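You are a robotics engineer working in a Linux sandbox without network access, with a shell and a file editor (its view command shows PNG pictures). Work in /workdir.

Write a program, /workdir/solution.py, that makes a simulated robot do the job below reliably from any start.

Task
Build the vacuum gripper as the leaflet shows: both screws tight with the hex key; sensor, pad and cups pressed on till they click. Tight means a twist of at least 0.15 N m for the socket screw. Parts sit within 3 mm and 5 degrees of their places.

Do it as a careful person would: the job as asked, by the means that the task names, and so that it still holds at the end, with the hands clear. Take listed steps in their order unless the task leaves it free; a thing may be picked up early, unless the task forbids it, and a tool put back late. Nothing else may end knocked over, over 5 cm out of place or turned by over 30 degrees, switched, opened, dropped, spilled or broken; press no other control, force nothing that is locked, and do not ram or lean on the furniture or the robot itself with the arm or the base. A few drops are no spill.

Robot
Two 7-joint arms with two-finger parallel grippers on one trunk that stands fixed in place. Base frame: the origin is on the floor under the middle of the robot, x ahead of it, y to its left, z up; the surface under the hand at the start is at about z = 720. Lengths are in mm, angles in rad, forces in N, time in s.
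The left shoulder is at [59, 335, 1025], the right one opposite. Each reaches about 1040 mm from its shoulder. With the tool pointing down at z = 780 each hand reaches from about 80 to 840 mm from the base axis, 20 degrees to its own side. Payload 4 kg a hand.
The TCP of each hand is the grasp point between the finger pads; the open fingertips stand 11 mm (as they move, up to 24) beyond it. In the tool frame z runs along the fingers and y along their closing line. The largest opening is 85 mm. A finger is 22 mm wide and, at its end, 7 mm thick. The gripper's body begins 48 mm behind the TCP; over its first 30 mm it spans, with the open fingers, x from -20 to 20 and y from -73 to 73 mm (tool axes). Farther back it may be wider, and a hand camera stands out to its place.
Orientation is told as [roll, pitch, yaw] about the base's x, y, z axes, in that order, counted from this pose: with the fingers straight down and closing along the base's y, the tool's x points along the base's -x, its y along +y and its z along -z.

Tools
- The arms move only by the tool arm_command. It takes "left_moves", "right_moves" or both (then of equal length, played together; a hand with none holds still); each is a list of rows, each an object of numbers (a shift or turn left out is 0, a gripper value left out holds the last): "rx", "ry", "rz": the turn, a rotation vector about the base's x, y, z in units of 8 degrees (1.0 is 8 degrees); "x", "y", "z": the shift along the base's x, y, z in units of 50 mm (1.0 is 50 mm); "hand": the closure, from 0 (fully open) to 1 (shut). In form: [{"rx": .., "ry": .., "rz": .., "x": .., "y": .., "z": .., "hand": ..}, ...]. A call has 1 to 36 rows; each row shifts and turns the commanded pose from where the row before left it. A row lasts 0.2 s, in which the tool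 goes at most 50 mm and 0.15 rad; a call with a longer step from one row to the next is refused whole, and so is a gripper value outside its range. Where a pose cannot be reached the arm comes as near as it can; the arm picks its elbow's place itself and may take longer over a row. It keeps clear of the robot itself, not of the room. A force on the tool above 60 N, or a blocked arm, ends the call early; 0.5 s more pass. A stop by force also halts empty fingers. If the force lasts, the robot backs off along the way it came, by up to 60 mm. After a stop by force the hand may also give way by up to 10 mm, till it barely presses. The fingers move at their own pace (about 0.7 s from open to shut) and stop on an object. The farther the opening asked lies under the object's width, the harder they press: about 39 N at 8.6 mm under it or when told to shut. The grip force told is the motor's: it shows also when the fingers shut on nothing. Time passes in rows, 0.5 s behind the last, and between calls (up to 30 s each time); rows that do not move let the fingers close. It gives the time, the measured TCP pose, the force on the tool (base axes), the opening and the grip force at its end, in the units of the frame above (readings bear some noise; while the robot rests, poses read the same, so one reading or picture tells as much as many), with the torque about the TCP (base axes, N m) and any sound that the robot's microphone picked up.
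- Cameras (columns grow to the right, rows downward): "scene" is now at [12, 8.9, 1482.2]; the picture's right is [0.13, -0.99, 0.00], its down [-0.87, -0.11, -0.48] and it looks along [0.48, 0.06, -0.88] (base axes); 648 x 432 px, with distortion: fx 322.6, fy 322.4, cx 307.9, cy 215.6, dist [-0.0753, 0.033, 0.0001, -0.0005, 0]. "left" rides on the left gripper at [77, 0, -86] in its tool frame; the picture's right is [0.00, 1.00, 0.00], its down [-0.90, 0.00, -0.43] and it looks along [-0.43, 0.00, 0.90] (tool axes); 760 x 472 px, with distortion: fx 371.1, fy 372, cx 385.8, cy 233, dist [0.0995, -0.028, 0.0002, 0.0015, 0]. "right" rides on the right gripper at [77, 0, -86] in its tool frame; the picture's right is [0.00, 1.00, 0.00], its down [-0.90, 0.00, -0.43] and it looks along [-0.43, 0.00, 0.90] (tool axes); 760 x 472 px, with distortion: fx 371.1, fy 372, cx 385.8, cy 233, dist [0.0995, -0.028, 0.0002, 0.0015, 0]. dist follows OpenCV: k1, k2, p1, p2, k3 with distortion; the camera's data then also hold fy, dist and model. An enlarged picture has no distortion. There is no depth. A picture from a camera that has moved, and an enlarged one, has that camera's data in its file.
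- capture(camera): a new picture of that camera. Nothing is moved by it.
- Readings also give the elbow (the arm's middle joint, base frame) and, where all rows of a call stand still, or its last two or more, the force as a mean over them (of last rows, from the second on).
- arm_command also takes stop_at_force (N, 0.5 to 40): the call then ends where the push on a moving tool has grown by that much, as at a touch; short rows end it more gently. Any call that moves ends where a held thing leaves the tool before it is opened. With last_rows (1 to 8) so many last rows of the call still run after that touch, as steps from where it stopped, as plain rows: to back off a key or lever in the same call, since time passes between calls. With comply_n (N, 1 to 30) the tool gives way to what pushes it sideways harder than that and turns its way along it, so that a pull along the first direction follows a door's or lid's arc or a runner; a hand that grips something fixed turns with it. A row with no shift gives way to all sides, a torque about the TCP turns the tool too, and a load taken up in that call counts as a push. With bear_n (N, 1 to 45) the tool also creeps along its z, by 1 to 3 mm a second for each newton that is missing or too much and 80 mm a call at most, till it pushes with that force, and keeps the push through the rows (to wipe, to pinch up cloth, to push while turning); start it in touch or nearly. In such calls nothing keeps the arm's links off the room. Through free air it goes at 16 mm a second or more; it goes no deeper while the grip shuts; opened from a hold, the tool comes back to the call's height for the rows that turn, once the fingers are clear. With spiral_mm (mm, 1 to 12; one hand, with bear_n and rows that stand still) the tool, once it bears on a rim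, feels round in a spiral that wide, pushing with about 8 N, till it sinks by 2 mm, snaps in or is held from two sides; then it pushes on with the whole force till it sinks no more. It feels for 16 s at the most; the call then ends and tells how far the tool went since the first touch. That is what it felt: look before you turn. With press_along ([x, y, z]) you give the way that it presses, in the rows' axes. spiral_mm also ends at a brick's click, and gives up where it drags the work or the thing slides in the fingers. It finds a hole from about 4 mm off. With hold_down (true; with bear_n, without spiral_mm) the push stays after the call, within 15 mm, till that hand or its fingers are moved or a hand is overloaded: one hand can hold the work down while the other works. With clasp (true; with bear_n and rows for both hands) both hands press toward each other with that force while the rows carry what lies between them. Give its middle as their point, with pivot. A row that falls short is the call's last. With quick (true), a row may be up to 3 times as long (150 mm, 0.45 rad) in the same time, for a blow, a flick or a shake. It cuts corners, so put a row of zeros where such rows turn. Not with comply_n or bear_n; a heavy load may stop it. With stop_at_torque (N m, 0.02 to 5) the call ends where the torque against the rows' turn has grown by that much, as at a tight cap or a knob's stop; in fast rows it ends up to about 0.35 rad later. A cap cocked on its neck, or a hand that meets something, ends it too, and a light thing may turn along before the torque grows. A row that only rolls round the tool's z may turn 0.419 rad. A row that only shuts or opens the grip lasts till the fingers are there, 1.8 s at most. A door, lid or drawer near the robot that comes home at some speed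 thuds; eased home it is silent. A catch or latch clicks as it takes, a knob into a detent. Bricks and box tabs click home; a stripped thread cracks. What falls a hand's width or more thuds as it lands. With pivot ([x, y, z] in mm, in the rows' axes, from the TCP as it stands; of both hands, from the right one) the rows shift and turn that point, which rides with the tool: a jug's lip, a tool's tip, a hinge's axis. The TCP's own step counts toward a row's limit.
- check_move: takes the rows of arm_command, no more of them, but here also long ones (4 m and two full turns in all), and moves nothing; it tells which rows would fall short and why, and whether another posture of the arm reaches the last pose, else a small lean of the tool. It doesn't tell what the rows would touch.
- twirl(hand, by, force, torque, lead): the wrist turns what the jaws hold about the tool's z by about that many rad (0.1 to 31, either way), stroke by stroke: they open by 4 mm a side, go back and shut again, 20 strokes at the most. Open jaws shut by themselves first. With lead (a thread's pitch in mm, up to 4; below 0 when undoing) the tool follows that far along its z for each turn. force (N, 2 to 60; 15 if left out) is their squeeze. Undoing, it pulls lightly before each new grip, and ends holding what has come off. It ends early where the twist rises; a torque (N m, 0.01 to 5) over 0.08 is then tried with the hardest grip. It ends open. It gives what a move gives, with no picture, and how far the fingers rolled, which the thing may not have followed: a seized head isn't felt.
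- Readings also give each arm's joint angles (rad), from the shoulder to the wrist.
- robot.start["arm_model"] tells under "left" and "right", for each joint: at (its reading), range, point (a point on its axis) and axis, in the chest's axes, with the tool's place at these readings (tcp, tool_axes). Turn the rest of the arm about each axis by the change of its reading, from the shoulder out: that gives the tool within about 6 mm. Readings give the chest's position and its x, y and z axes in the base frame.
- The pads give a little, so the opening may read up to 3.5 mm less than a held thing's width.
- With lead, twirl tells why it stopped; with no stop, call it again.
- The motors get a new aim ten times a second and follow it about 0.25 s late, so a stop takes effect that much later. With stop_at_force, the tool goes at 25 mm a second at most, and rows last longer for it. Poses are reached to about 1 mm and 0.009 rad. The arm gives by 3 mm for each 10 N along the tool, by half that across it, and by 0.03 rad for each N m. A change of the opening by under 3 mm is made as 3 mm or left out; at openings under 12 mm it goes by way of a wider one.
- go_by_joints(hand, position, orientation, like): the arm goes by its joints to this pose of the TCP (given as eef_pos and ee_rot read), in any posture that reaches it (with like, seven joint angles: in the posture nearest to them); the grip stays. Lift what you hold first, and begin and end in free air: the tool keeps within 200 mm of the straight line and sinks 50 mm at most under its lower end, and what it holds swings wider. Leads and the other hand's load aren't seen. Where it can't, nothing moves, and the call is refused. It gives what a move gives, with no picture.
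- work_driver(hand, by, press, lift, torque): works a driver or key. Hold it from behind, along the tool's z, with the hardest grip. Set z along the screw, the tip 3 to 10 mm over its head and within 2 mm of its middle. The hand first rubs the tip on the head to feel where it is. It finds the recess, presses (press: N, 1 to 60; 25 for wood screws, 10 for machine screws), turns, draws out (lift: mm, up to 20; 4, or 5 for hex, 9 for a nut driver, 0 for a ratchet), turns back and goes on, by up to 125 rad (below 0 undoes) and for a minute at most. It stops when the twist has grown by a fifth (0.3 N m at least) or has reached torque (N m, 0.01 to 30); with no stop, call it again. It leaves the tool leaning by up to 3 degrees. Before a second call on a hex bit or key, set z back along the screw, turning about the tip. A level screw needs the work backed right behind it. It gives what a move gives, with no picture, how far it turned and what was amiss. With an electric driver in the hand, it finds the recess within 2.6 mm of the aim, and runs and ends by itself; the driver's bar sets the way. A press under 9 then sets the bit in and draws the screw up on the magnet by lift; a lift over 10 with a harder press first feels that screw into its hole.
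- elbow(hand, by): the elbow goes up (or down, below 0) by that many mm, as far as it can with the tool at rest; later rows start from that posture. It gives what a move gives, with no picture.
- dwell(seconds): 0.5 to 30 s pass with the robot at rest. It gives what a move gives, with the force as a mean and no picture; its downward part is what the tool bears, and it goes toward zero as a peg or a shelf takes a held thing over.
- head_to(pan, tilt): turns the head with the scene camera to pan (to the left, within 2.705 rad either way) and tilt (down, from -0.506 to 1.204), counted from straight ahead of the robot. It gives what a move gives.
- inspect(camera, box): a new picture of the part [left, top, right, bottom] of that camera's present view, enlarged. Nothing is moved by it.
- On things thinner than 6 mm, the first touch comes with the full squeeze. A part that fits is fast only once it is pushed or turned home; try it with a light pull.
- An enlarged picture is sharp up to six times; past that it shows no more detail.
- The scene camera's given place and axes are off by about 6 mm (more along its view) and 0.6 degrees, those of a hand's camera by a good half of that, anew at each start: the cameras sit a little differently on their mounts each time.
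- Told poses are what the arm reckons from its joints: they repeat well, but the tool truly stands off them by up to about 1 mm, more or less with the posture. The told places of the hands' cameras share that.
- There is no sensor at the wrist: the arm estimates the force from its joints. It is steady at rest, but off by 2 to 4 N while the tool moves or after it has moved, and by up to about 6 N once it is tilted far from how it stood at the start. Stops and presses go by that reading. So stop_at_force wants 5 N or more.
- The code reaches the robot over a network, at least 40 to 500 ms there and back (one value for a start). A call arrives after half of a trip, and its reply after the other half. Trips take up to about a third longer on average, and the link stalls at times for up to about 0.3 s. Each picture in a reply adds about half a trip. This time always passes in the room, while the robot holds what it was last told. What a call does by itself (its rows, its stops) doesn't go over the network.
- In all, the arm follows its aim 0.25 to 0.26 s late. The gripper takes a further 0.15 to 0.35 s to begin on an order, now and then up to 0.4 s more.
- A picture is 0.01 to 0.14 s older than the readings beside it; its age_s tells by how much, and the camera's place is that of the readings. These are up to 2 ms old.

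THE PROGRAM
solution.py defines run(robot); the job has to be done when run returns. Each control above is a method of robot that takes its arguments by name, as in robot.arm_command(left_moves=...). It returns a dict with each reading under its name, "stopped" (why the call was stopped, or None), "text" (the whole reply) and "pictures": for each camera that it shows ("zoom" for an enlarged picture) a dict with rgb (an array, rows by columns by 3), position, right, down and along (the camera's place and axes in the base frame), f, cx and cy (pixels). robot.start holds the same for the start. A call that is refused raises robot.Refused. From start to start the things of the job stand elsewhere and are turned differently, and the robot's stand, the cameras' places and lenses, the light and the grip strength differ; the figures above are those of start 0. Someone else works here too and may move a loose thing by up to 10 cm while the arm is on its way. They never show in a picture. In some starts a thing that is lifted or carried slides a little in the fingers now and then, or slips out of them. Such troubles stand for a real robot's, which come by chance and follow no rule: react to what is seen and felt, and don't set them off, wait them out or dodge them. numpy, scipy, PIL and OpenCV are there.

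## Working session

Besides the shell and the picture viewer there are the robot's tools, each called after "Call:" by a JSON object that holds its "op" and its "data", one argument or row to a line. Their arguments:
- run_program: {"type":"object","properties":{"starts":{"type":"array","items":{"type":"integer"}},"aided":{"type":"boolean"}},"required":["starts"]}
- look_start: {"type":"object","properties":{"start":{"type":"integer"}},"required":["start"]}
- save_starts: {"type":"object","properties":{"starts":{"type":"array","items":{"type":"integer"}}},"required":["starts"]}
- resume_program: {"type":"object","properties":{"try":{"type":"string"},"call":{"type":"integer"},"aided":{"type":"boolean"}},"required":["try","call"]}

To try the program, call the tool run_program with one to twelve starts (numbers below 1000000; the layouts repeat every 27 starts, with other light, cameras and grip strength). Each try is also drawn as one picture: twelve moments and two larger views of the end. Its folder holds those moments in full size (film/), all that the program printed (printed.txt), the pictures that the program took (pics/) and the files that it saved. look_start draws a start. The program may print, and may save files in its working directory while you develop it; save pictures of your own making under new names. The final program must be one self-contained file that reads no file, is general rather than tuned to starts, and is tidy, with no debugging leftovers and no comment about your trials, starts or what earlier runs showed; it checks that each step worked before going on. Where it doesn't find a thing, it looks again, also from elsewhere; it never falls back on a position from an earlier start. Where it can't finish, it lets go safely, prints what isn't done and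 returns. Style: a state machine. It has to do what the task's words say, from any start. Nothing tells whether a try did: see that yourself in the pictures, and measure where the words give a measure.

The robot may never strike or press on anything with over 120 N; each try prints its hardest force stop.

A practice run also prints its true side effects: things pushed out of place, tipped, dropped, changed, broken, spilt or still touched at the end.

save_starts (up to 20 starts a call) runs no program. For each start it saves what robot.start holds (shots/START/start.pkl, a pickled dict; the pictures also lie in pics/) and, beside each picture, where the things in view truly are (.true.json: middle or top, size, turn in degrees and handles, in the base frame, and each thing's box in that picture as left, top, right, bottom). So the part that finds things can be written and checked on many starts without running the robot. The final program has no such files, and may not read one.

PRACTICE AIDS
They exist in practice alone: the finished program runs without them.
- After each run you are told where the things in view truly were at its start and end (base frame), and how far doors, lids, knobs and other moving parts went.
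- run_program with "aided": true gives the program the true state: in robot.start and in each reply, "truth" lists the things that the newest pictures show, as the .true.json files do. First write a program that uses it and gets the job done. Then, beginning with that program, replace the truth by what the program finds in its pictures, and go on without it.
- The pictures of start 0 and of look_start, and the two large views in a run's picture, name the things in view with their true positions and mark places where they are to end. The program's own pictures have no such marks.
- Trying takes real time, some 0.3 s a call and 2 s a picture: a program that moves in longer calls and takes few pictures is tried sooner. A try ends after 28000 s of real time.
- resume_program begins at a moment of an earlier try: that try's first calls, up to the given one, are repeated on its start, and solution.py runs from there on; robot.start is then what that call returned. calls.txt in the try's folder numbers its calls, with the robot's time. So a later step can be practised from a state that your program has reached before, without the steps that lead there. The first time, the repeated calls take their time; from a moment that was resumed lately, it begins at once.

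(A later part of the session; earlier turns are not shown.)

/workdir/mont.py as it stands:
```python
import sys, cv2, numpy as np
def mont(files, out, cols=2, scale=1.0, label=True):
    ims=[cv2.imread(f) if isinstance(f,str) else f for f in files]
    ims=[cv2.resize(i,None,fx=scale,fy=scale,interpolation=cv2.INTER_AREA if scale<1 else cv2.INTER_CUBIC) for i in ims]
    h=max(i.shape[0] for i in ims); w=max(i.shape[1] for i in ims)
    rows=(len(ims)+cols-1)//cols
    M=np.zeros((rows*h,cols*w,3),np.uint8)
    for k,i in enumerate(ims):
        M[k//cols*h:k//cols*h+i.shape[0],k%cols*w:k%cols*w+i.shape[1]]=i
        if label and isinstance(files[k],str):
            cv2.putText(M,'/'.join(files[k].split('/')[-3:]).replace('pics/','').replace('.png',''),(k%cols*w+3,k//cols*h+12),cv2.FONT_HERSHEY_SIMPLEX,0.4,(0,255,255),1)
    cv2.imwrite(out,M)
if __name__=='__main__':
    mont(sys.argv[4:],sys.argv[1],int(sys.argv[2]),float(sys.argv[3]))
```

View /workdir/runs/015_start1/film.png

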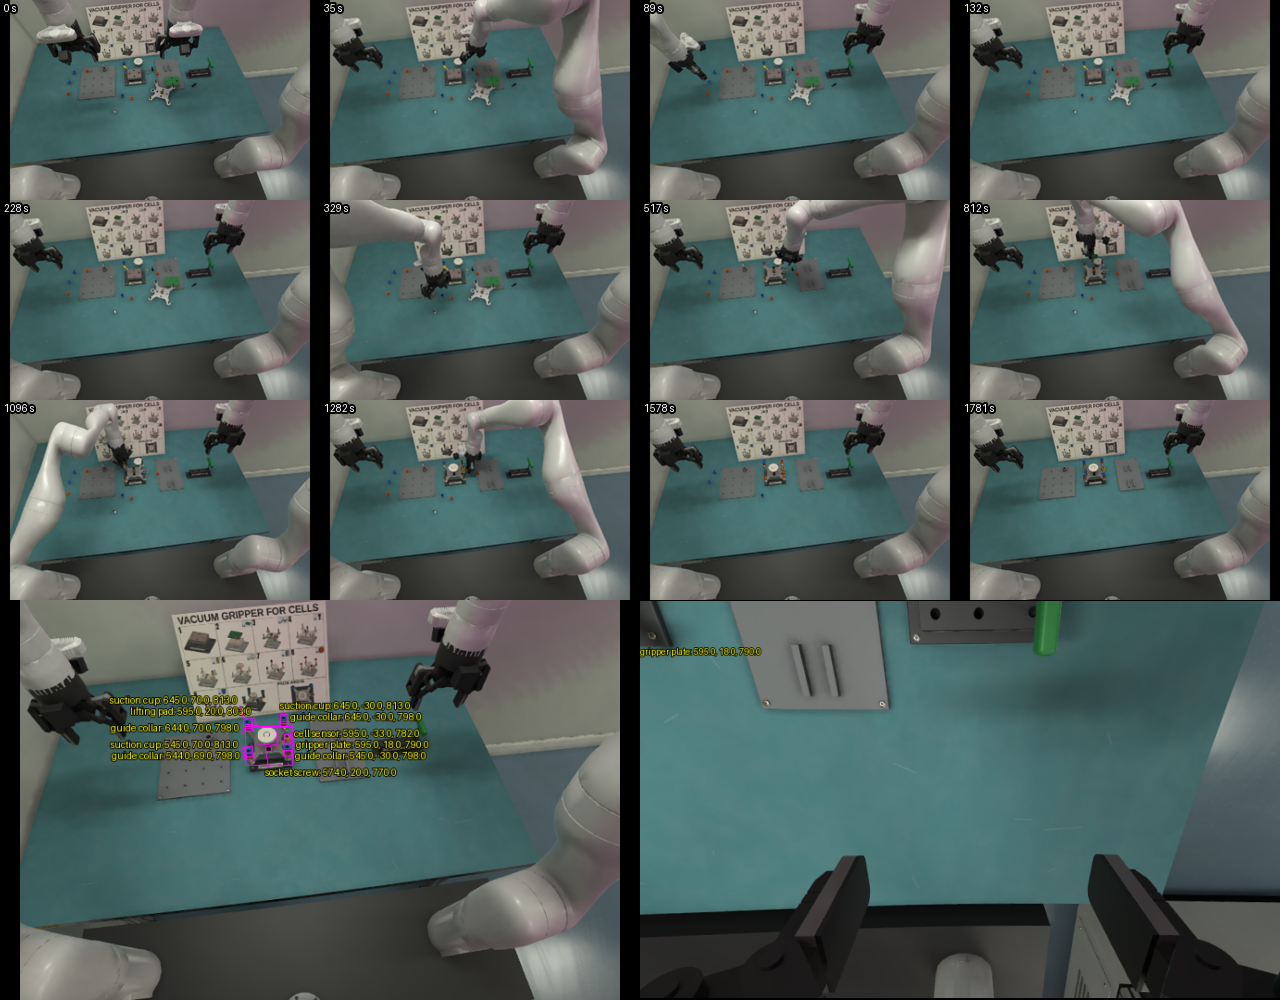

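```bash
cd /workdir; cat > lg <<'E'
#!/bin/bash
# lg run from to [width]
awk -v a=$2 -v b=$3 '$1>=a && $1<=b' runs/$1/log.txt | grep -v -E " go | = |will_be_shut_in|\[\] -> \[|let_go|measure_work|   \. \[" | sed -E 's/ +/ /g' | cut -c1-${4:-170}
E
chmod +x lg; ./lg 015_start3 400 632 200 | grep -v -E "recognise|settle"; python3 mont.py v/a.png 2 0.8 runs/015_start3/o0260_cup.jpg runs/015_start3/o0269_find_cup.jpg runs/015_start3/o0284_scan.jpg
```

```text
 400 721.3 locate L screw [344.9 159.8 726.9] screw[344.9 159.8 726.9] -> <330.9 160.2 722.6 t81@-0 y-0> err[-0.3 0.2 -0.1] tilt81 
 400 721.3 choose 
 400 721.3 plan [left right] screw[345.7 160.2 724.9] [[<572.7 -80.7 763.5 t0@0 y0> 0.00] [<572.7 -80.7 767.0 t0@0 y0> 0.40] [<572.7 -80.7 770.0 t0@0 y0> 0.80]] -> [6.37 (left at <330.9 160.2 722.6 t8
 400 721.3 pick 
 400 721.3 pick L screw[345.7 160.2 724.9] (left at <330.9 160.2 722.6 t81@-0 y180> tool <365.8 160.1 747.0 t135@180 y-0> w13 way1)
 403 726.0 refit screw 0.93 moved [0.1 0.3 0.1] turned0.6 err[-0.2 0.5 0.1] tilt81
 404 729.0 feel left <365.9 160.7 747.2 t135@-180 y0> step=5 -> 0.25 at[366.4 160.3 747. ] F[-0.6 0.7 1.5] op22.1 
 405 730.4 set_width left 4.00 -> None op12.9 gf26.2 F[-0.5 0.4 1.8] 
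 407 733.2 insert 
 407 733.2 insert L screw at (-21, 0)
 407 733.2 hover L [[<573.1 -80.2 763.8 t0@-140 y0> 0.00] [<573.1 -80.2 767.3 t0@-140 y0> 0.40] [<573.1 -80.2 770.3 t0@-140 y0> 0.80]] 35.70
 410 738.6 refit screw 0.10 moved [-0.1 -0.3 0.5] turned0.5 err[-0.6 -0.7 0.8] tilt2
 410 738.6 refit screw 0.10 moved [-0. -0.3 0.5] turned0.5 err[-0.6 -0.7 0.8] tilt2
 410 738.6 refit screw 0.19 moved [-0. -0.3 0.4] turned0.3 err[ 0.8 -0.5 0.9] tilt2
 410 738.6 refit screw 0.07 moved [-0.1 -0.3 0.5] turned2.3 err[ 1.5 -0.4 1. ] tilt2
 410 738.6 refit screw 0.02 moved [ 0.5 -0.2 0.5] turned3.0 err[-1.3 -0.9 0.8] tilt2
 410 738.6 measure_grip L -> 0.00 <-7.8 0.0 42.2 t144@0 y-180> screw[574.5 -79.5 820.3] op12.90 err[-0.5 -0.5 0.3] tilt2 
 411 738.6 refit plate 0.74 moved [1.1 0. 0.3] turned0.3 err[0.2 1.8 0.3] tilt0
 412 741.5 feel left <555.9 -83.8 819.6 t144@11 y11> step=5 -> 0.12 at[555.3 -83.9 819.7] F[ 0.8 2.8 -1.6] op12.9 
 416 746.6 feel left <555.9 -83.8 809.4 t144@11 y11> step=3 -> -0.25 at[555.3 -84.9 809.2] F[ 1.3 0.9 -0.1] op12.9 
 417 748.0 set_width left 22.00 -> None op22.1 gf0.0 F[ 1.5 1.1 -0.2] 
 418 749.5 check 
 420 750.8 refit screw 0.07 moved [-0.4 0.1 -0.2] turned0.1 err[-0.2 -0.2 0.4] tilt0
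 420 750.8 sits_right L screw[574.2 -80.3 777.6] screw at (-21, 0) None -> False 
 423 754.9 refit screw 0.43 moved [-0.1 0.2 -0.3] turned0.3 err[ 0. -0.2 0.3] tilt0
 423 754.9 sits_right L screw[574.2 -80.3 777.6] screw at (-21, 0) [v423] -> True 
 423 754.9 choose 
 423 754.9 fetch_key 
 428 763.1 refit plate 0.74 moved [0.5 0.3 0.5] turned0.3 err[-0.8 1.6 0.2] tilt0
 428 763.1 pick R key[ 574.4 -500.7 776. ] (right at <574.4 -500.7 723.0 t0@0 y0> tool <574.4 -500.7 829.4 t180@0 y0> w16 way1)
 431 770.2 refit key 0.85 moved [-0.4 0.3 -0.4] turned0.1 
 432 773.5 feel right <574.1 -500.4 829.0 t180@0 y-0> step=5 -> -0.15 at[ 574. -500.4 828.9] F[-0.2 -1.9 -0.9] op25.1 
 433 774.9 set_width right 0 -> None op15.8 gf34.0 F[-0.1 -2. -0.8] 
 435 777.7 tighten 
 435 777.7 drive R [615.2 -80.3 792.5]
 438 782.4 refit key 0.74 moved [-1.4 -0.7 0.2] turned1.3 
 438 782.4 measure_grip R -> 2.69 <-2.6 -0.2 106.1 t179@11 y-0> key[613.9 -81.4 896.2] op15.80 
 439 785.4 feel right <617.6 -79.3 904.5 t180@0 y25> step=5 -> -0.84 at[617.2 -78.8 903.7] F[ 1.3 -1.2 -2.3] op15.8 
 442 850.7 . work_driver {'hand': 'right', 'by': 90, 'press': 10, 'lift': 5, 'torque': 0.4} turned: 0.0|stopped: the bit has found no recess [621.2 -79.7 897.9] F [ 1.3 -1.3 -1. ]
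 443 852.8 !! tighten Trouble the screw at (21, 0) does not get tight
 443 852.8 PRINT tighten: the screw at (21, 0) does not get tight
 443 852.8 recover 
 443 852.8 insert 
 443 852.8 insert R key at (-20, -420)
 443 852.8 hover R [[<574.4 -500.7 726.0 t0@0 y0> 0.00] [<574.4 -500.7 726.0 t0@0 y-180> 0.00]] 52
 445 861.7 . elbow {'hand': 'right', 'by': 200} [ 573.6 -500.9 884.5] F [ 1.2 -1.6 -1.5]
 447 863.0 refit key 0.79 moved [-1. -0. -0.3] turned0.9 
 447 863.0 measure_grip R -> 1.88 <-4.5 -0.2 106.3 t178@8 y-0> key[ 572.1 -501.1 830.8] op15.80 
 448 865.9 feel right <574.9 -500.4 865.4 t178@-8 y-0> step=5 -> 0.08 at[ 574.8 -499.5 865.5] F[-0.1 -0.2 -1.7] op15.8 
 452 870.8 . arm_command {'stop_at_force': 6.0} stopped in row 3 (right hand): the force on the tool changed by as much as was asked; the commanded pose now lies on the row's line, as far along as the
 452 870.8 feel right <574.9 -500.4 832.4 t178@-8 y-0> step=5 -> 29.00 at[ 575.1 -500.6 861.4] F[ 0.7 -1.6 0.2] op15.8 
 452 870.8 wriggle R
 453 883.0 . arm_command {'bear_n': 8, 'spiral_mm': 4, 'press_along': [0, 0, -1]} stopped in row 3 (right hand): it sank and bears again, or is held from two sides; the commanded pose is now the measu
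 454 884.3 set_width right 25.00 -> None op24.4 gf0.1 F[-0.2 -2.1 -1.7] 
 455 886.5 check 
 457 887.8 refit key 0.14 moved [ 0.8 0. -0.9] turned1.2 
 457 887.8 sits_right R key[ 576.5 -500.5 776.3] key at (-20, -420) None -> False 
 460 891.6 refit key 0.52 moved [-1.1 0.2 2.3] turned2.5 
 460 891.6 sits_right R key[ 576.5 -500.5 776.3] key at (-20, -420) [v460] -> True 
 460 891.6 choose 
 460 891.6 fetch_key 
 464 896.1 refit plate 0.65 moved [ 0.6 -0.3 -0.2] turned0.1 err[-0.2 1.3 -0. ] tilt0
 464 896.1 pick R key[ 576.5 -500.5 776.3] (right at <576.4 -500.5 723.3 t0@-11 y0> tool <576.7 -500.5 829.7 t180@169 y0> w16 way1)
 467 901.4 refit key 0.66 moved [ 0. 2.9 -0.2] turned0.3 
 468 904.6 feel right <576.7 -497.7 829.5 t180@169 y-0> step=5 -> -0.14 at[ 576.9 -497.2 829.4] F[ 0.2 -1.1 -0.9] op24.4 
 469 906.0 set_width right 0 -> None op15.8 gf33.5 F[ 0. -2. -0.8] 
 471 909.0 tighten 
 471 909.0 drive R [615.8 -80.6 792.3]
 474 913.6 refit key 0.48 moved [-1.3 -0.6 0.4] turned0.7 
 474 913.6 measure_grip R -> 2.13 <-2.3 -0.1 105.9 t179@11 y-0> key[615.1 -81.6 897.1] op15.80 
 475 916.8 feel right <617.9 -79.7 904.2 t180@0 y25> step=5 -> -1.25 at[618. -79.8 902.9] F[-0.1 -1.2 -0.7] op15.8 
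 479 984.8 . work_driver {'hand': 'right', 'by': 90, 'press': 10, 'lift': 5, 'torque': 0.4} turned: 6.475 [614.4 -81.5 897. ] F [ 0.9 -0.7 -2.6]
 483 1039.7 . work_driver {'hand': 'right', 'by': 90, 'press': 10, 'lift': 5, 'torque': 0.4} turned: 6.65 [615.2 -81. 894.2] F [ 1.1 -0.5 -2. ]
 487 1091.2 . work_driver {'hand': 'right', 'by': 90, 'press': 10, 'lift': 5, 'torque': 0.4} turned: 7.348 [615.5 -82.2 893.4] F [ 0.5 -1.1 -1.4]
 491 1143.1 . work_driver {'hand': 'right', 'by': 90, 'press': 10, 'lift': 5, 'torque': 0.4} turned: 6.824 [614.3 -81.8 890.7] F [ 0.5 -1.1 -1.3]
 495 1174.5 . work_driver {'hand': 'right', 'by': 90, 'press': 10, 'lift': 5, 'torque': 0.4} turned: 0.873|stopped: the twist has grown [615.9 -82. 885.1] F [ 0.6 -0.5 1. ]
 496 1176.0 drive R [573.8 -80.9 792.3]
 498 1180.8 . elbow {'hand': 'right', 'by': 200} [576.4 -80.3 948.8] F [-0.1 -0.8 -0.9]
 500 1182.1 refit key 0.39 moved [ 0.5 0.2 -0.5] turned0.9 
 500 1182.1 refit key 0.78 moved [-0.6 -0.5 -0.8] turned3.8 
 500 1182.1 refit key 0.77 moved [ 1.9 0.8 -2.8] turned1.7 
 500 1182.1 refit key 0.45 moved [ 0.9 0.4 -0.8] turned1.0 
 500 1182.1 refit key 0.54 moved [ 0.1 0.3 -0.5] turned2.1 
 500 1182.1 measure_grip R -> 5.41 <-3.9 -0.1 105.2 t179@166 y-0> key[572.2 -82.5 896.4] op15.80 
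 500 1182.1 !! drive Trouble the key has slid in the fingers
 500 1182.1 !! tighten Trouble the key has slid in the fingers
 500 1182.1 PRINT tighten: the key has slid in the fingers
 500 1182.1 recover 
 500 1182.1 insert 
 500 1182.1 insert R key at (-20, -420)
 500 1182.1 hover R [[<574.4 -500.7 726.0 t0@0 y0> 0.00] [<574.4 -500.7 726.0 t0@0 y-180> 0.00]] 52
 503 1187.5 refit key 0.78 moved [ 0. -0.2 -0.4] turned0.1 
 503 1187.5 measure_grip R -> 0.51 <-3.9 0.2 105.6 t179@171 y-0> key[ 573.8 -499.7 831.1] op15.80 
 504 1189.5 feel right <580.4 -500.2 864.5 t179@-171 y-0> step=5 -> -0.17 at[ 581.7 -500.7 864.4] F[ 0.7 -1.7 -1.8] op15.8 
 508 1195.2 feel right <580.4 -500.2 831.5 t179@-171 y-0> step=5 -> -0.21 at[ 581. -500.8 831.3] F[-2. -0.8 -0.9] op15.8 
 509 1196.5 set_width right 25.00 -> None op24.4 gf0.0 F[ 1.1 -0.2 -0.3] 
 510 1198.1 check 
 512 1199.3 refit key 0.72 moved [-1.4 -0.1 0.3] turned1.5 
 512 1199.3 sits_right R key[ 577.4 -500.8 776.3] key at (-20, -420) None -> True 
 512 1199.3 choose 
 512 1199.3 fetch_key 
 516 1204.3 refit plate 0.64 moved [ 0.3 0.2 -0. ] turned0.1 err[ 0.1 1.5 -0. ] tilt0
 516 1204.3 pick R key[ 577.4 -500.8 776.3] (right at <577.4 -500.8 723.3 t0@-9 y0> tool <577.4 -500.8 829.7 t180@171 y0> w16 way1)
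 519 1209.5 refit key 0.71 moved [-3.2 -0.3 -0.1] turned0.1 
 520 1212.7 feel right <574.2 -501.1 829.5 t180@171 y0> step=5 -> -0.62 at[ 574.4 -501.1 828.9] F[ 0.5 -1.5 -1.3] op24.4 
 521 1214.1 set_width right 0 -> None op15.8 gf34.2 F[ 0.5 -1.5 -1. ] 
 523 1216.9 tighten 
 523 1216.9 drive R [574.1 -80.6 792.2]
 526 1221.6 refit key 0.69 moved [-0.3 -0.3 0.2] turned0.8 
 526 1221.6 measure_grip R -> 1.10 <-1.2 -0.3 105.6 t179@38 y0> key[573.7 -80.5 896.1] op15.80 
 527 1224.7 feel right <575.3 -80.3 903.8 t180@0 y26> step=5 -> -0.54 at[575.7 -80.5 903.3] F[-0.2 0. 0.3] op15.8 
 531 1291.3 . work_driver {'hand': 'right', 'by': 90, 'press': 10, 'lift': 5, 'torque': 0.4} turned: 0.0|stopped: the bit has found no recess [579.5 -78.9 897.9] F [ 1.1 -0.6 0.9]
 532 1293.5 !! tighten Trouble the screw at (-21, 0) does not get tight
 532 1293.5 PRINT tighten: the screw at (-21, 0) does not get tight
 532 1293.5 recover 
 532 1293.5 insert 
 532 1293.5 insert R key at (-20, -420)
 532 1293.5 hover R [[<574.4 -500.7 726.0 t0@0 y0> 0.00] [<574.4 -500.7 726.0 t0@0 y-180> 0.00]] 52
 534 1300.0 . elbow {'hand': 'right', 'by': 200} [ 573.8 -499.9 882.1] F [ 1.1 -0.9 -0.6]
 536 1301.3 refit key 0.70 moved [-0.9 -0. -0.4] turned0.8 
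 536 1301.3 measure_grip R -> 1.71 <-2.9 -0.3 105.9 t179@20 y-0> key[ 572.7 -500.2 828.9] op15.80 
 537 1303.3 feel right <574.7 -500.1 865.0 t179@-20 y0> step=5 -> 0.72 at[ 574.6 -500.2 865.7] F[ 0.5 -1.3 -1.4] op15.8 
 541 1308.3 . arm_command {'stop_at_force': 6.0} stopped in row 3 (right hand): the force on the tool changed by as much as was asked; the commanded pose now lies on the row's line, as far along as th
 541 1308.3 feel right <574.7 -500.1 832.0 t179@-20 y0> step=5 -> 29.22 at[ 575.4 -500.4 861.2] F[ 1.6 -0.5 -0.4] op15.8 
 541 1308.3 wriggle R
 542 1315.8 . arm_command {'bear_n': 8, 'spiral_mm': 4, 'press_along': [0, 0, -1]} stopped in row 3 (right hand): it sank and bears again, or is held from two sides; the commanded pose is now the meas
 543 1317.2 set_width right 25.00 -> None op24.4 gf0.0 F[-0.1 -0.5 0.1] 
 544 1318.8 check 
 546 1320.0 refit key 0.65 moved [-0.4 1. -2.3] turned1.6 
 546 1320.0 sits_right R key[ 577.4 -500.6 776.2] key at (-20, -420) None -> True 
 546 1320.0 choose 
 546 1320.0 fetch_key 
 550 1325.2 refit plate 0.66 moved [0.1 0. 0.1] turned0.0 err[0.2 1.5 0.1] tilt0
 550 1325.2 pick R key[ 577.4 -500.6 776.2] (right at <577.5 -500.6 723.2 t0@-172 y0> tool <577.4 -500.6 829.6 t180@8 y0> w16 way1)
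 553 1331.2 refit key 0.60 moved [-0.8 2.3 -0.2] turned0.0 
 554 1334.4 feel right <576.6 -498.3 829.4 t180@8 y0> step=5 -> -0.18 at[ 575.9 -499. 829.2] F[ 0.6 -1.3 -0.4] op24.4 
 557 1338.1 set_width right 0 -> None op15.8 gf33.8 F[ 0.5 -1.5 -1.1] 
 559 1341.0 tighten 
 559 1341.0 drive R [574.2 -80.6 792.3]
 562 1345.6 refit key 0.34 moved [-0.2 -0.2 0.1] turned0.3 
 562 1345.6 refit key 0.68 moved [-1.1 -1. -0.7] turned4.5 
 562 1345.6 refit key 0.69 moved [ 1.4 0.3 -2.6] turned0.9 
 562 1345.6 refit key 0.45 moved [ 0.2 0. -0.7] turned0.4 
 562 1345.6 refit key 0.42 moved [ 0.1 0.2 -0.4] turned2.1 
 562 1345.6 measure_grip R -> 5.30 <-3.4 0.4 106.0 t179@-178 y0> key[571.5 -82.5 897.1] op15.80 
 562 1345.6 !! drive Trouble the key has slid in the fingers
 562 1345.6 !! tighten Trouble the key has slid in the fingers
 562 1345.6 PRINT tighten: the key has slid in the fingers
 562 1345.6 recover 
 562 1345.6 insert 
 562 1345.6 insert R key at (-20, -420)
 562 1345.6 hover R [[<574.4 -500.7 726.0 t0@0 y0> 0.00] [<574.4 -500.7 726.0 t0@0 y-180> 0.00]] 52
 565 1351.8 refit key 0.72 moved [-0.4 -0.1 -0.2] turned0.3 
 565 1351.8 measure_grip R -> 0.70 <-3.6 0.7 106.1 t179@-168 y0> key[ 573.4 -500.6 830.3] op15.80 
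 566 1354.5 feel right <580.2 -500.5 865.1 t179@168 y0> step=5 -> 0.40 at[ 580.8 -500.9 865.5] F[ 1. -0.7 -0.5] op15.8 
 570 1359.5 . arm_command {'stop_at_force': 6.0} stopped in row 3 (right hand): the force on the tool changed by as much as was asked; the commanded pose now lies on the row's line, as far along as th
 570 1359.5 feel right <580.2 -500.5 832.1 t179@168 y0> step=5 -> 29.45 at[ 580.4 -500.3 861.5] F[ 0.3 -0.4 -0.8] op15.8 
 570 1359.5 wriggle R
 571 1367.2 . arm_command {'bear_n': 8, 'spiral_mm': 4, 'press_along': [0, 0, -1]} stopped in row 3 (right hand): it sank and bears again, or is held from two sides; the commanded pose is now the meas
 572 1368.5 set_width right 25.00 -> None op24.8 gf0.1 F[ 0.8 -0.2 -0.8] 
 573 1370.0 check 
 575 1371.3 refit key 0.62 moved [ 0.3 -1.1 -2.7] turned2.0 
 575 1371.3 sits_right R key[ 577.6 -500.6 776.2] key at (-20, -420) None -> False 
 578 1374.3 refit key 0.50 moved [-0.4 -1.2 -2.3] turned1.0 
 578 1374.3 sits_right R key[ 577.6 -500.6 776.2] key at (-20, -420) [v578] -> True 
 578 1374.3 choose 
 578 1374.3 fetch_key 
 582 1378.9 refit plate 0.64 moved [-0.3 0.1 0. ] turned0.0 err[-0.1 1.6 0.1] tilt0
 582 1378.9 pick R key[ 577.6 -500.6 776.2] (right at <577.7 -500.6 723.2 t0@-169 y0> tool <577.6 -500.6 829.6 t180@11 y0> w16 way1)
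 585 1384.2 refit key 0.58 moved [-0.6 -2.4 -0.3] turned0.5 
 586 1387.5 feel right <577.0 -503.0 829.3 t180@11 y-0> step=5 -> -1.10 at[ 577.3 -502.5 828.2] F[ 0.4 -1.3 0.2] op24.8 
 590 1392.6 set_width right 0 -> None op15.8 gf33.5 F[0.8 0.5 0.7] 
 592 1395.5 tighten 
 592 1395.5 drive R [573.9 -80.5 792.3]
 595 1400.1 refit key 0.31 moved [-0.4 -0.3 -0.8] turned0.3 
 595 1400.1 refit key 0.53 moved [ 0. 0.1 -1.4] turned0.7 
 595 1400.1 refit key 0.34 moved [ 0.2 0.1 -0.8] turned2.1 
 595 1400.1 refit key 0.41 moved [-0.5 -0.3 0. ] turned1.6 
 595 1400.1 refit key 0.39 moved [ 0.2 -0. -1. ] turned0.7 
 595 1400.1 measure_grip R -> 9.56 <0.8 -0.5 105.4 t175@175 y-0> key[569.8 -81.3 896.6] op15.80 
 596 1403.8 feel right <573.5 -81.2 903.7 t180@0 y26> step=5 -> 0.07 at[574.9 -81.6 903.8] F[ 0.6 -0.5 -1.7] op15.8 
 600 1433.0 . work_driver {'hand': 'right', 'by': 90, 'press': 10, 'lift': 5, 'torque': 0.4} turned: 0.0|stopped: the bit has slid off the head [565.9 -82.9 894.4] F [ 0.1 -0.5 -1.9]
 601 1434.4 !! tighten Trouble the screw at (-21, 0) does not get tight
 601 1434.4 PRINT tighten: the screw at (-21, 0) does not get tight
 601 1434.4 recover 
 601 1434.4 insert 
 601 1434.4 insert R key at (-20, -420)
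 601 1434.4 hover R [[<574.4 -500.7 726.0 t0@0 y0> 0.00] [<574.4 -500.7 726.0 t0@0 y-180> 0.00]] 52
 604 1439.9 refit key 0.67 moved [-1. -0.2 -0. ] turned3.5 
 604 1439.9 measure_grip R -> 4.19 <-3.4 -0.2 105.7 t178@171 y-0> key[ 573.5 -499.5 830.8] op15.80 
 607 1442.7 refit key 0.71 moved [-0.4 -0.1 -0.2] turned0.1 
 607 1442.7 measure_grip R -> 0.48 <-3.8 -0.1 105.9 t178@169 y-0> key[ 574.2 -501.3 830.8] op15.80 
 608 1444.8 feel right <581.3 -500.2 864.7 t178@-169 y-0> step=5 -> -0.54 at[ 581.5 -500. 864.2] F[ 2.2 -0.5 -1.2] op15.8 
 612 1449.7 . arm_command {'stop_at_force': 6.0} stopped in row 3 (right hand): the force on the tool changed by as much as was asked; the commanded pose now lies on the row's line, as far along as th
 612 1449.7 feel right <581.3 -500.2 831.7 t178@-169 y-0> step=5 -> 29.07 at[ 581.3 -499.9 860.8] F[ 1.5 -1. -0.2] op15.8 
 612 1449.7 wriggle R
 613 1469.1 . arm_command {'bear_n': 8, 'spiral_mm': 4, 'press_along': [0, 0, -1]} [ 579.8 -499.5 829. ] F [ 4.3 -3.8 5.4]
 614 1470.8 set_width right 25.00 -> None op24.4 gf0.1 F[ 0.4 -1.3 -1.9] 
 616 1473.2 check 
 618 1474.5 refit key 0.26 moved [0.2 0.8 2. ] turned1.6 
 618 1474.5 sits_right R key[ 577.3 -500.5 776.3] key at (-20, -420) None -> True 
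 618 1474.5 choose 
 618 1474.5 fetch_key 
 622 1479.4 refit plate 0.65 moved [-0.1 -0.3 -0.2] turned0.0 err[-0.2 1.3 -0.1] tilt0
 622 1479.4 pick R key[ 577.3 -500.5 776.3] (right at <577.4 -500.4 723.3 t0@-176 y0> tool <577.1 -500.5 829.7 t180@4 y0> w16 way1)
 625 1484.8 refit key 0.28 moved [0.6 1.6 0.1] turned0.8 
 626 1487.5 . arm_command {'stop_at_force': 6.0} stopped in row 8 (right hand): the force on the tool changed by as much as was asked; the commanded pose now lies on the row's line, as far along as th
 626 1487.5 feel right <577.7 -498.8 829.7 t180@3 y-0> step=5 -> 22.18 at[ 577.3 -499.9 851.9] F[ 0. -0.3 1.7] op24.8 
 627 1488.9 !! pick Trouble something is in the way of the fingers at the key
 627 1488.9 !! fetch_key Trouble something is in the way of the fingers at the key
 627 1488.9 PRINT fetch_key: something is in the way of the fingers at the key
 627 1488.9 recover 
 627 1488.9 choose 
 627 1488.9 make_sure key[ 577.3 -500.5 776.3]
```

View /workdir/v/a.png

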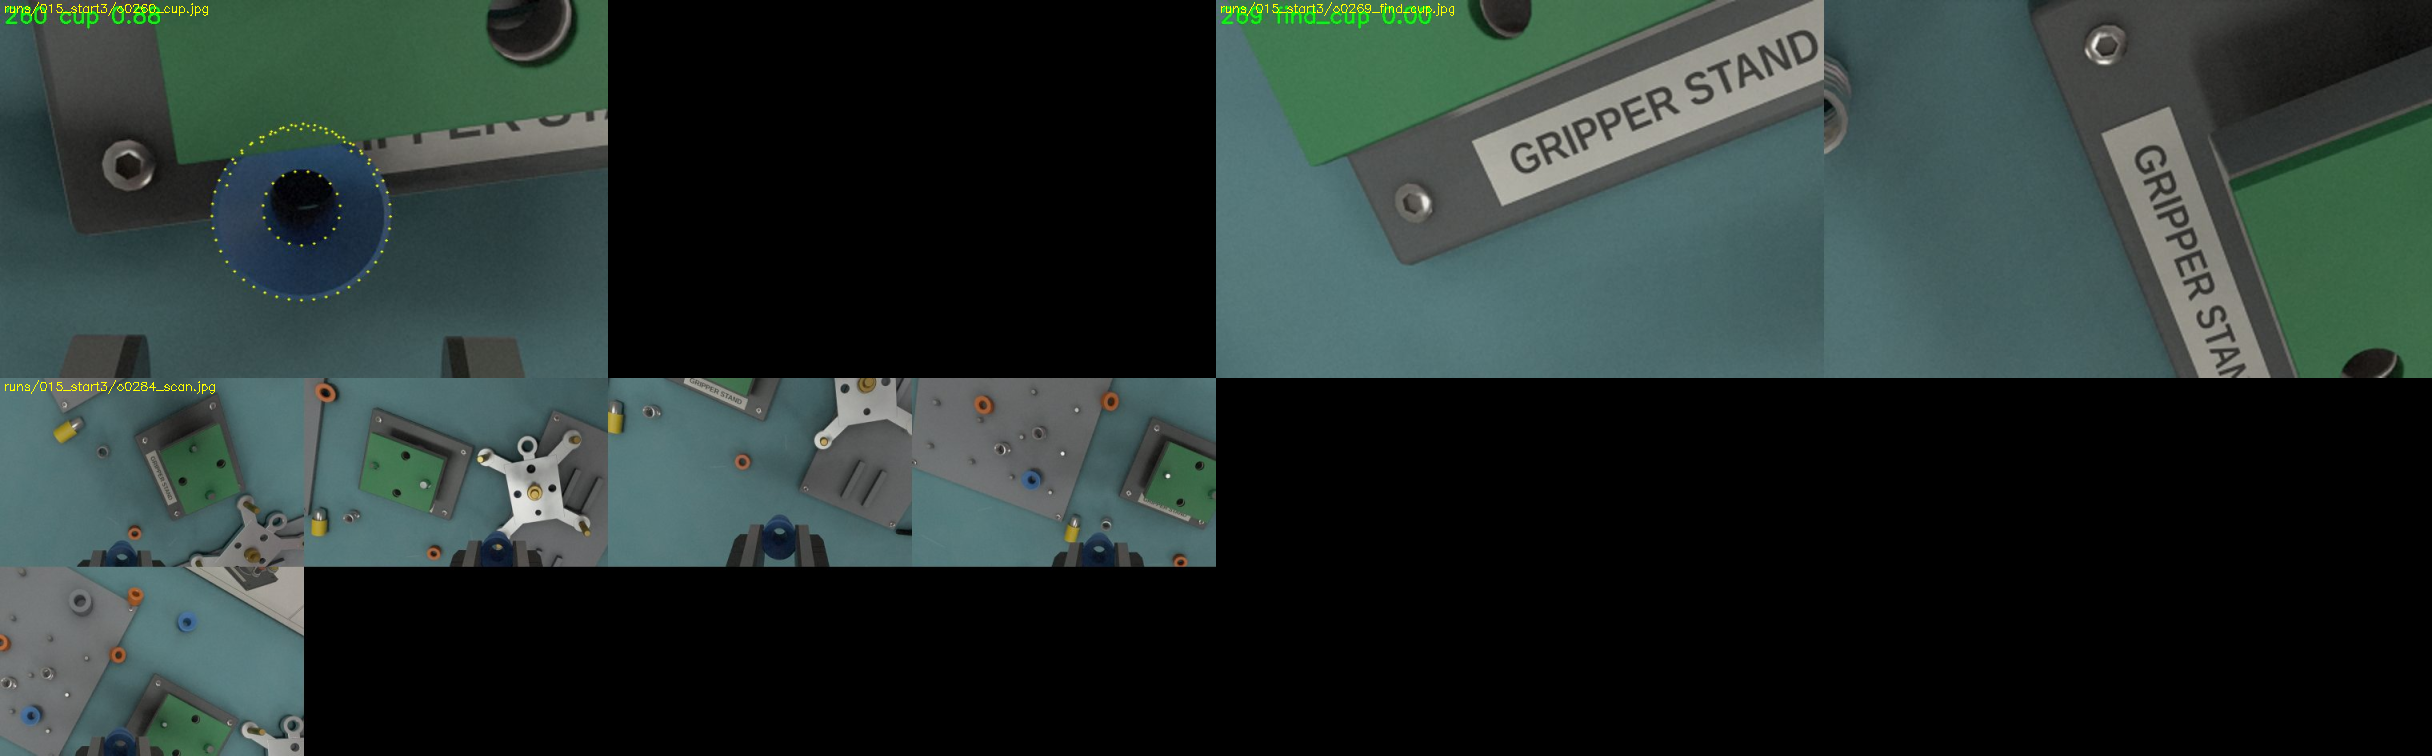

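```bash
cd /workdir; grep -E "key|work_driver" runs/015_start1/log.txt | grep -E "refit|measure_grip|work_driver \{" | sed -E 's/ +/ /g' | cut -c1-190; ls runs/015_start1/o*key*; cd runs/015_start3; python3 ../../mont.py ../../v/a.png 3 0.8 o0431_key.jpg o0438_key.jpg o0447_key.jpg o0474_key.jpg o0526_key.jpg o0595_key.jpg o0457_key.jpg o0460_key.jpg o0618_key.jpg
```

```text
 373 613.2 refit key 0.63 moved [-0.3 0.4 -0.2] turned0.0 
 382 627.3 refit key 0.53 moved [-0.3 -0.2 0. ] turned0.6 
 382 627.3 measure_grip R -> 0.84 <-0.9 0.6 106.6 t179@-66 y0> key[615.1 18.2 895.9] op16.00 
 387 692.4 . work_driver {'hand': 'right', 'by': 90, 'press': 10, 'lift': 5, 'torque': 0.4} turned: 11.938 [612.4 19.8 896.1] F [ 0.6 0.6 -1.3]
 391 760.5 . work_driver {'hand': 'right', 'by': 90, 'press': 10, 'lift': 5, 'torque': 0.4} turned: 13.858 [613.4 19.7 892.9] F [ 0.3 0.8 -1.3]
 395 811.6 . work_driver {'hand': 'right', 'by': 90, 'press': 10, 'lift': 5, 'torque': 0.4} turned: 8.395 [614.9 20.5 892.2] F [-0.2 0.7 -2.8]
 397 839.9 . work_driver {'hand': 'right', 'by': 90, 'press': 10, 'lift': 5, 'torque': 0.4} turned: 4.381|stopped: the twist has grown [615.1 19.4 884.9] F [-0.4 -0.8 -0.8]
 401 847.1 refit key 0.67 moved [ 0.1 -0. 0.8] turned0.6 
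 401 847.1 measure_grip R -> 1.25 <-1.3 0.4 105.8 t179@-27 y0> key[573. 21.3 897.3] op16.00 
 406 912.2 . work_driver {'hand': 'right', 'by': 90, 'press': 10, 'lift': 5, 'torque': 0.4} turned: 12.113 [572.5 19.2 895.1] F [ 0.1 -1.8 0. ]
 410 978.0 . work_driver {'hand': 'right', 'by': 90, 'press': 10, 'lift': 5, 'torque': 0.4} turned: 13.509 [573.1 18.7 892.4] F [ 1.4 -0.9 -1.3]
 414 1041.3 . work_driver {'hand': 'right', 'by': 90, 'press': 10, 'lift': 5, 'torque': 0.4} turned: 11.868|stopped: the twist has grown [573.1 19.2 884.4] F [ 0.4 -0.2 0.5]
 418 1048.3 refit key 0.69 moved [-0.5 0.1 0. ] turned0.6 
 418 1048.3 measure_grip R -> 1.00 <-2.3 0.5 105.7 t179@-27 y0> key[ 574.3 -399.4 831. ] op16.00 
 428 1078.3 refit key 0.81 moved [ 0.1 0.7 -3.2] turned1.5 
 431 1081.0 refit key 0.66 moved [ 1. 1.9 -1.4] turned0.6 
runs/015_start1/o0373_key.jpg
runs/015_start1/o0382_key.jpg
runs/015_start1/o0401_key.jpg
runs/015_start1/o0418_key.jpg
runs/015_start1/o0428_key.jpg
runs/015_start1/o0431_key.jpg
```

View /workdir/v/a.png

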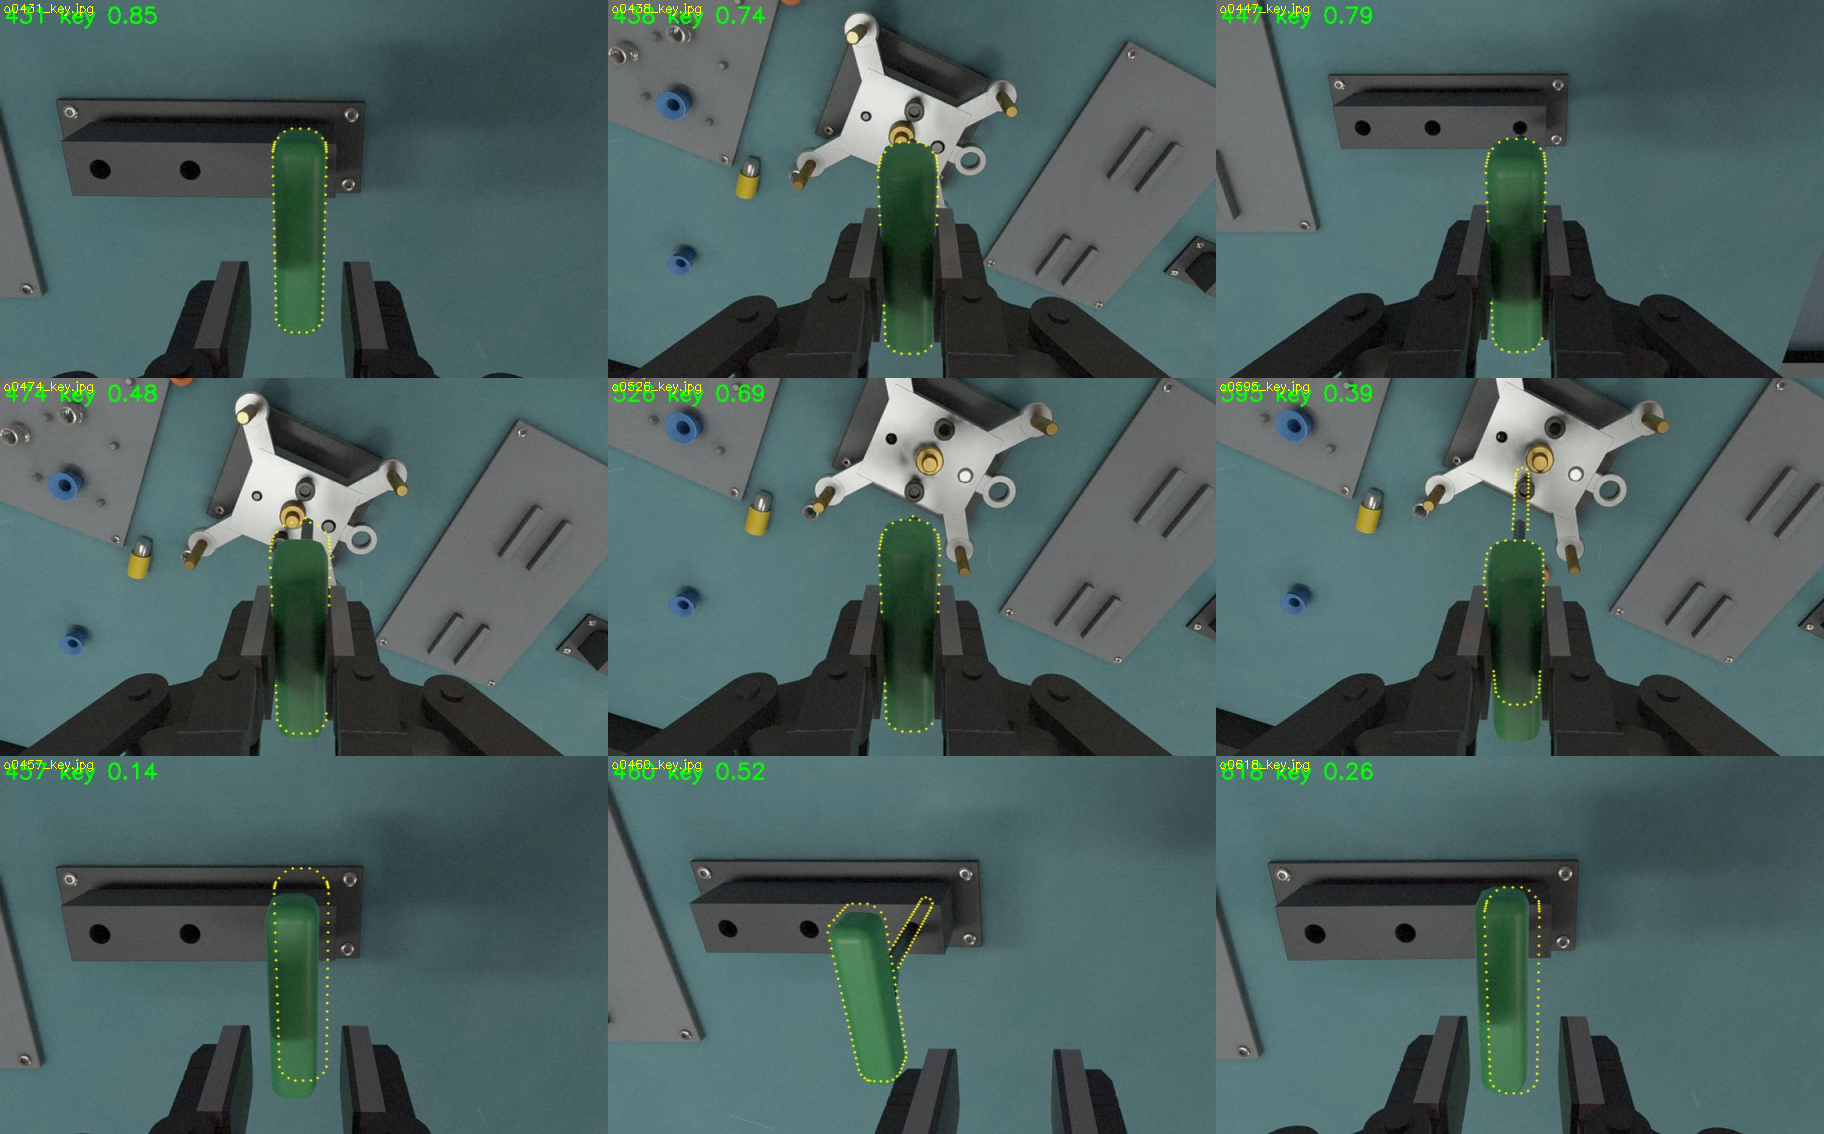

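```bash
cd /workdir; ./lg 015_start1 430 905 150 | grep -E "insert [LR]|lay_down [LR]|refit|heard|press [LR]|wriggle|feel.*-> [1-9]|sits_right.*False" | grep -v "refit plate" | sed -E 's/^ ?([0-9]+) [0-9.]+ /\1 /; s/ err.*//; s/moved //; s/turned/t/; s/<[^>]*>//g; s/\. arm_command//; s/refit //' | cut -c1-90 | paste -sd'|' | sed 's/|\([0-9]* insert\)/\n\1/g'
```

```text
431 key 0.66 [ 1. 1.9 -1.4] t0.6 |435 sensor 0.96 [-0.2 0. -0.1] t0.3|439 lay_down L []|442 sensor 0.91 [ 0.4 0.9 -0.2] t1.0|454 sensor 0.77 [ 0. 0. -0.4] t0.4
458 insert L sensor at (0, -53)|462 sensor 0.71 [ 0.3 -0.1 1. ] t0.6|472 sensor 0.85 [-0.1 -0.1 0.2] t0.3|472 press L |480 feel left  step=2.50 -> 3.01 at[594.3 -32.9 823.5] F[1.3 0.4 0.6] op0.0 |496  {} heard: snap [594.2 -32.5 822.2] F [-1.5 1.4 20.9]|502 pad 0.99 [ 0.3 0.1 -0. ] t0.0
506 insert R pad|509 pad 0.75 [-0.4 0. -0.8] t0.4|517 pad 0.96 [0.1 0.3 0.6] t0.5|517 press R |524 feel right  step=2.50 -> 3.03 at[594. 20. 840.7] F[ 0.5 -1.7 3.1] op0.0 |538  {} heard: snap [594.1 19.4 839.5] F [-0.7 -1.6 20.3]|543 spring 0.74 [ 0.3 -0.8 -0.1] t0.0
549 insert R spring at (50, 50)|552 spring 0.82 [ 0.2 0.1 -0.4] t1.9|562 spring 0.90 [-0.1 -0. -0.5] t0.1|566 spring 0.81 [ 0.8 -1.3 -0.1] t0.0
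573 insert R spring at (50, -50)|576 spring 0.92 [ 0.3 0. -0.7] t0.9|586 spring 0.85 [-0.9 0. -0.1] t0.2|589 spring 0.71 [ 0.7 -1.8 -0.1] t0.0
593 insert R spring at (-50, 50)|596 spring 0.73 [-0.2 -0.1 -0.7] t1.6|600 feel right  step=5 -> 26.86 at[544.3 69.5 835.2] F[0.1 0.3 0.2] op14.0 |600 wriggle R|606 spring 0.82 [-0.5 -1. 0.9] t0.3|611 spring 0.62 [-0.6 -0.4 -0.1] t0.0|612 feel left  step=5 -> 1.50 at[700.1 202.6 756.7] F[ 0.9 -0.4 -1.8] op23.5 
618 insert L spring at (-50, -50)|621 spring 0.74 [ 0. 0.1 -0.6] t1.0|631 spring 0.90 [-0.5 -0.3 -0.7] t0.1|634 collar 1.00 [-0.8 0. -0. ] t0.0
641 insert L collar at (50, 50)|644 collar 0.88 [-0.3 0.2 -1.6] t3.4|651 collar 0.95 [-0.7 -0.3 -0.7] t0.4|655 collar 1.00 [-0.3 -0. -0.1] t0.0
661 insert R collar at (50, -50)|664 collar 0.91 [-0.5 -0.2 -1.1] t3.4|670 feel right  step=5 -> 9.14 at[645.8 -29.8 831.1] F[ 1.2 -1.2 1.7] op17.5 |674 collar 0.93 [-0.2 0.1 -0.8] t0.5|678 collar 1.00 [-0.2 0.1 -0.1] t0.0
685 insert L collar at (-50, 50)|688 collar 0.88 [-0.1 0.1 -1. ] t2.9|698 collar 0.97 [-0.8 -0. -0.4] t0.4|701 collar 0.99 [-0.6 0.1 -0.1] t0.0
705 insert L collar at (-50, -50)|708 collar 0.81 [-0.4 0.5 -0.6] t0.9|714 feel left  step=5 -> 11.03 at[544.4 -30.2 832.7] F[ 1.6 0.6 -2.3] op18.5 |714 wriggle L|719 collar 1.00 [-0.7 0.1 -0.8] t0.3|722 cup 0.92 [ 0.4 -0.7 0.1] t0.0
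728 insert L cup at (50, 50)|731 cup 0.68 [-0.4 0.3 -1.6] t0.0|741 cup 0.90 [-0.1 -0. 0.3] t0.5|741 press L |746 feel left  step=2.50 -> 2.71 at[644.6 70.1 846.4] F[0.8 1.5 3.6] op0.0 |760  {} heard: snap [644.2 70.2 844.9] F [-2.6 0.6 22.5]|766 cup 0.93 [ 1.1 0.2 -0.1] t0.0
773 insert R cup at (50, -50)|776 cup 0.59 [-1. -0.7 -1.6] t0.6|786 cup 0.90 [-0.2 0.1 0.5] t0.6|786 press R |791 feel right  step=2.50 -> 2.67 at[644.9 -29.9 846.4] F[ 1.2 -1.3 6.1] op0.0 |801  {} heard: snap [644.8 -30.1 845.3] F [-1.5 -1.5 17.9]|807 cup 0.93 [0. 0.4 0.1] t0.0
812 insert L cup at (-50, 50)|815 cup 0.51 [-1.1 0.4 -1.6] t0.2|815 cup 0.51 [-1.1 0.4 -1.6] t0.3|815 cup 0.46 [-0.6 0.2 -1.1] t1.0|815 cup 0.54 [-1.2 0.5 -1.7] t5.1|815 cup 0.44 [ 0.3 -0.1 -0.1] t1.1|818 feel left  step=3 -> 3.97 at[546.5 69.7 842.7] F[-0.5 0.5 -1.1] op20.8 |818 wriggle L|823 cup 0.91 [-0.4 0. 0.4] t0.7|823 press L |831 feel left  step=2.50 -> 2.79 at[543.9 69.9 846.4] F[-1.2 0.2 -1.1] op0.0 |843  {} heard: snap [543.2 70.1 845.3] F [ 0.3 2.1 16.1]|848 cup 0.93 [ 0.5 -0.1 0.1] t0.0
853 insert L cup at (-50, -50)|856 cup 0.60 [-0.9 0.8 -1.4] t0.2|862 feel left  step=3 -> 2.69 at[544.9 -30.5 840.1] F[-1. 0.4 3.7] op20.8 |862 wriggle L|868 cup 0.89 [ 0. -0.1 1. ] t0.7|868 press L |876 feel left  step=2.50 -> 3.47 at[544.4 -29.5 846.3] F[-0.6 0.7 3.6] op0.0 |892  {} heard: snap [543.7 -29.2 845. ] F [-2.4 2.4 26.7]|900 gasket 0.00 [-0. 0.9 -0.3] t0.6|900 sits_right L gasket[595. 20.3 766.8] gasket [v897 v900] 0.00 -> False |900 sits_right L plate[594. 20.2 789. ] plate [v897 v900] 0.00 -> False |900 screw 0.00 [0. 0. 0.] t0.0|900 sits_right L screw[615.4 19.9 770.5] screw at (21, 0) [v897 v900] 6.80 -> False |900 screw 0.78 [-0.1 0.3 0.6] t0.2|900 sensor 0.88 [0.3 0.2 0.5] t0.9|900 pad 0.97 [-0.3 0.1 0.8] t0.6|900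 spring 0.31 [-0.1 0.9 -2.2] t0.3|900 spring 0.48 [-0.6 0.8 0.2] t0.8|900 spring 0.12 [-0.9 -1. 1. ] t0.2|900 sits_right L spring[545.1 70.2 784.9] spring at (-50, 50) [v897 v900] 0.00 -> False |900 spring 0.25 [-0.2 -0.2 1.3] t0.1|900 sits_right L spring[543.8 -29.7 785.3] spring at (-50, -50) [v897 v900] 0.00 -> False |900 collar 0.74 [-0.7 0.5 0.7] t0.5|900 collar 0.69 [0.1 0.5 0.6] t0.8|900 collar 0.78 [-1. -0.4 2.5] t0.2|900 collar 0.72 [ 0.2 -0.1 1.7] t0.3|900 cup 0.92 [-0.4 0.5 0.6] t0.3|900 cup 0.89 [0.3 0.3 0.1] t0.1|900 cup 0.91 [-0.6 -0.1 1. ] t0.6|900 cup 0.85 [ 0.3 -0.5 0.4] t0.5
```

```bash
cd /workdir/runs/015_start1; ls o0[4-9]*.jpg | grep -v -E "plate|find|key" | tr '\n' ' '; python3 ../../mont.py ../../v/a.png 4 0.55 ../015_start3/o0410_screw.jpg ../015_start3/o0420_screw.jpg ../015_start3/o0423_screw.jpg $(ls o0[4-9]*.jpg | grep -v -E "plate|find|key" | head -21)
```

```text
o0435_sensor.jpg o0442_sensor.jpg o0454_sensor.jpg o0462_sensor.jpg o0472_sensor.jpg o0502_pad.jpg o0509_pad.jpg o0517_pad.jpg o0543_spring.jpg o0552_spring.jpg o0562_spring.jpg o0566_spring.jpg o0576_spring.jpg o0586_spring.jpg o0589_spring.jpg o0596_spring.jpg o0606_spring.jpg o0611_spring.jpg o0621_spring.jpg o0631_spring.jpg o0634_collar.jpg o0644_collar.jpg o0651_collar.jpg o0655_collar.jpg o0664_collar.jpg o0674_collar.jpg o0678_collar.jpg o0688_collar.jpg o0698_collar.jpg o0701_collar.jpg o0708_collar.jpg o0719_collar.jpg o0722_cup.jpg o0731_cup.jpg o0741_cup.jpg o0766_cup.jpg o0776_cup.jpg o0786_cup.jpg o0807_cup.jpg o0815_cup.jpg o0823_cup.jpg o0848_cup.jpg o0856_cup.jpg o0868_cup.jpg o0900_collar.jpg o0900_cup.jpg o0900_gasket.jpg o0900_pad.jpg o0900_screw.jpg o0900_sensor.jpg o0900_spring.jpg 
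```

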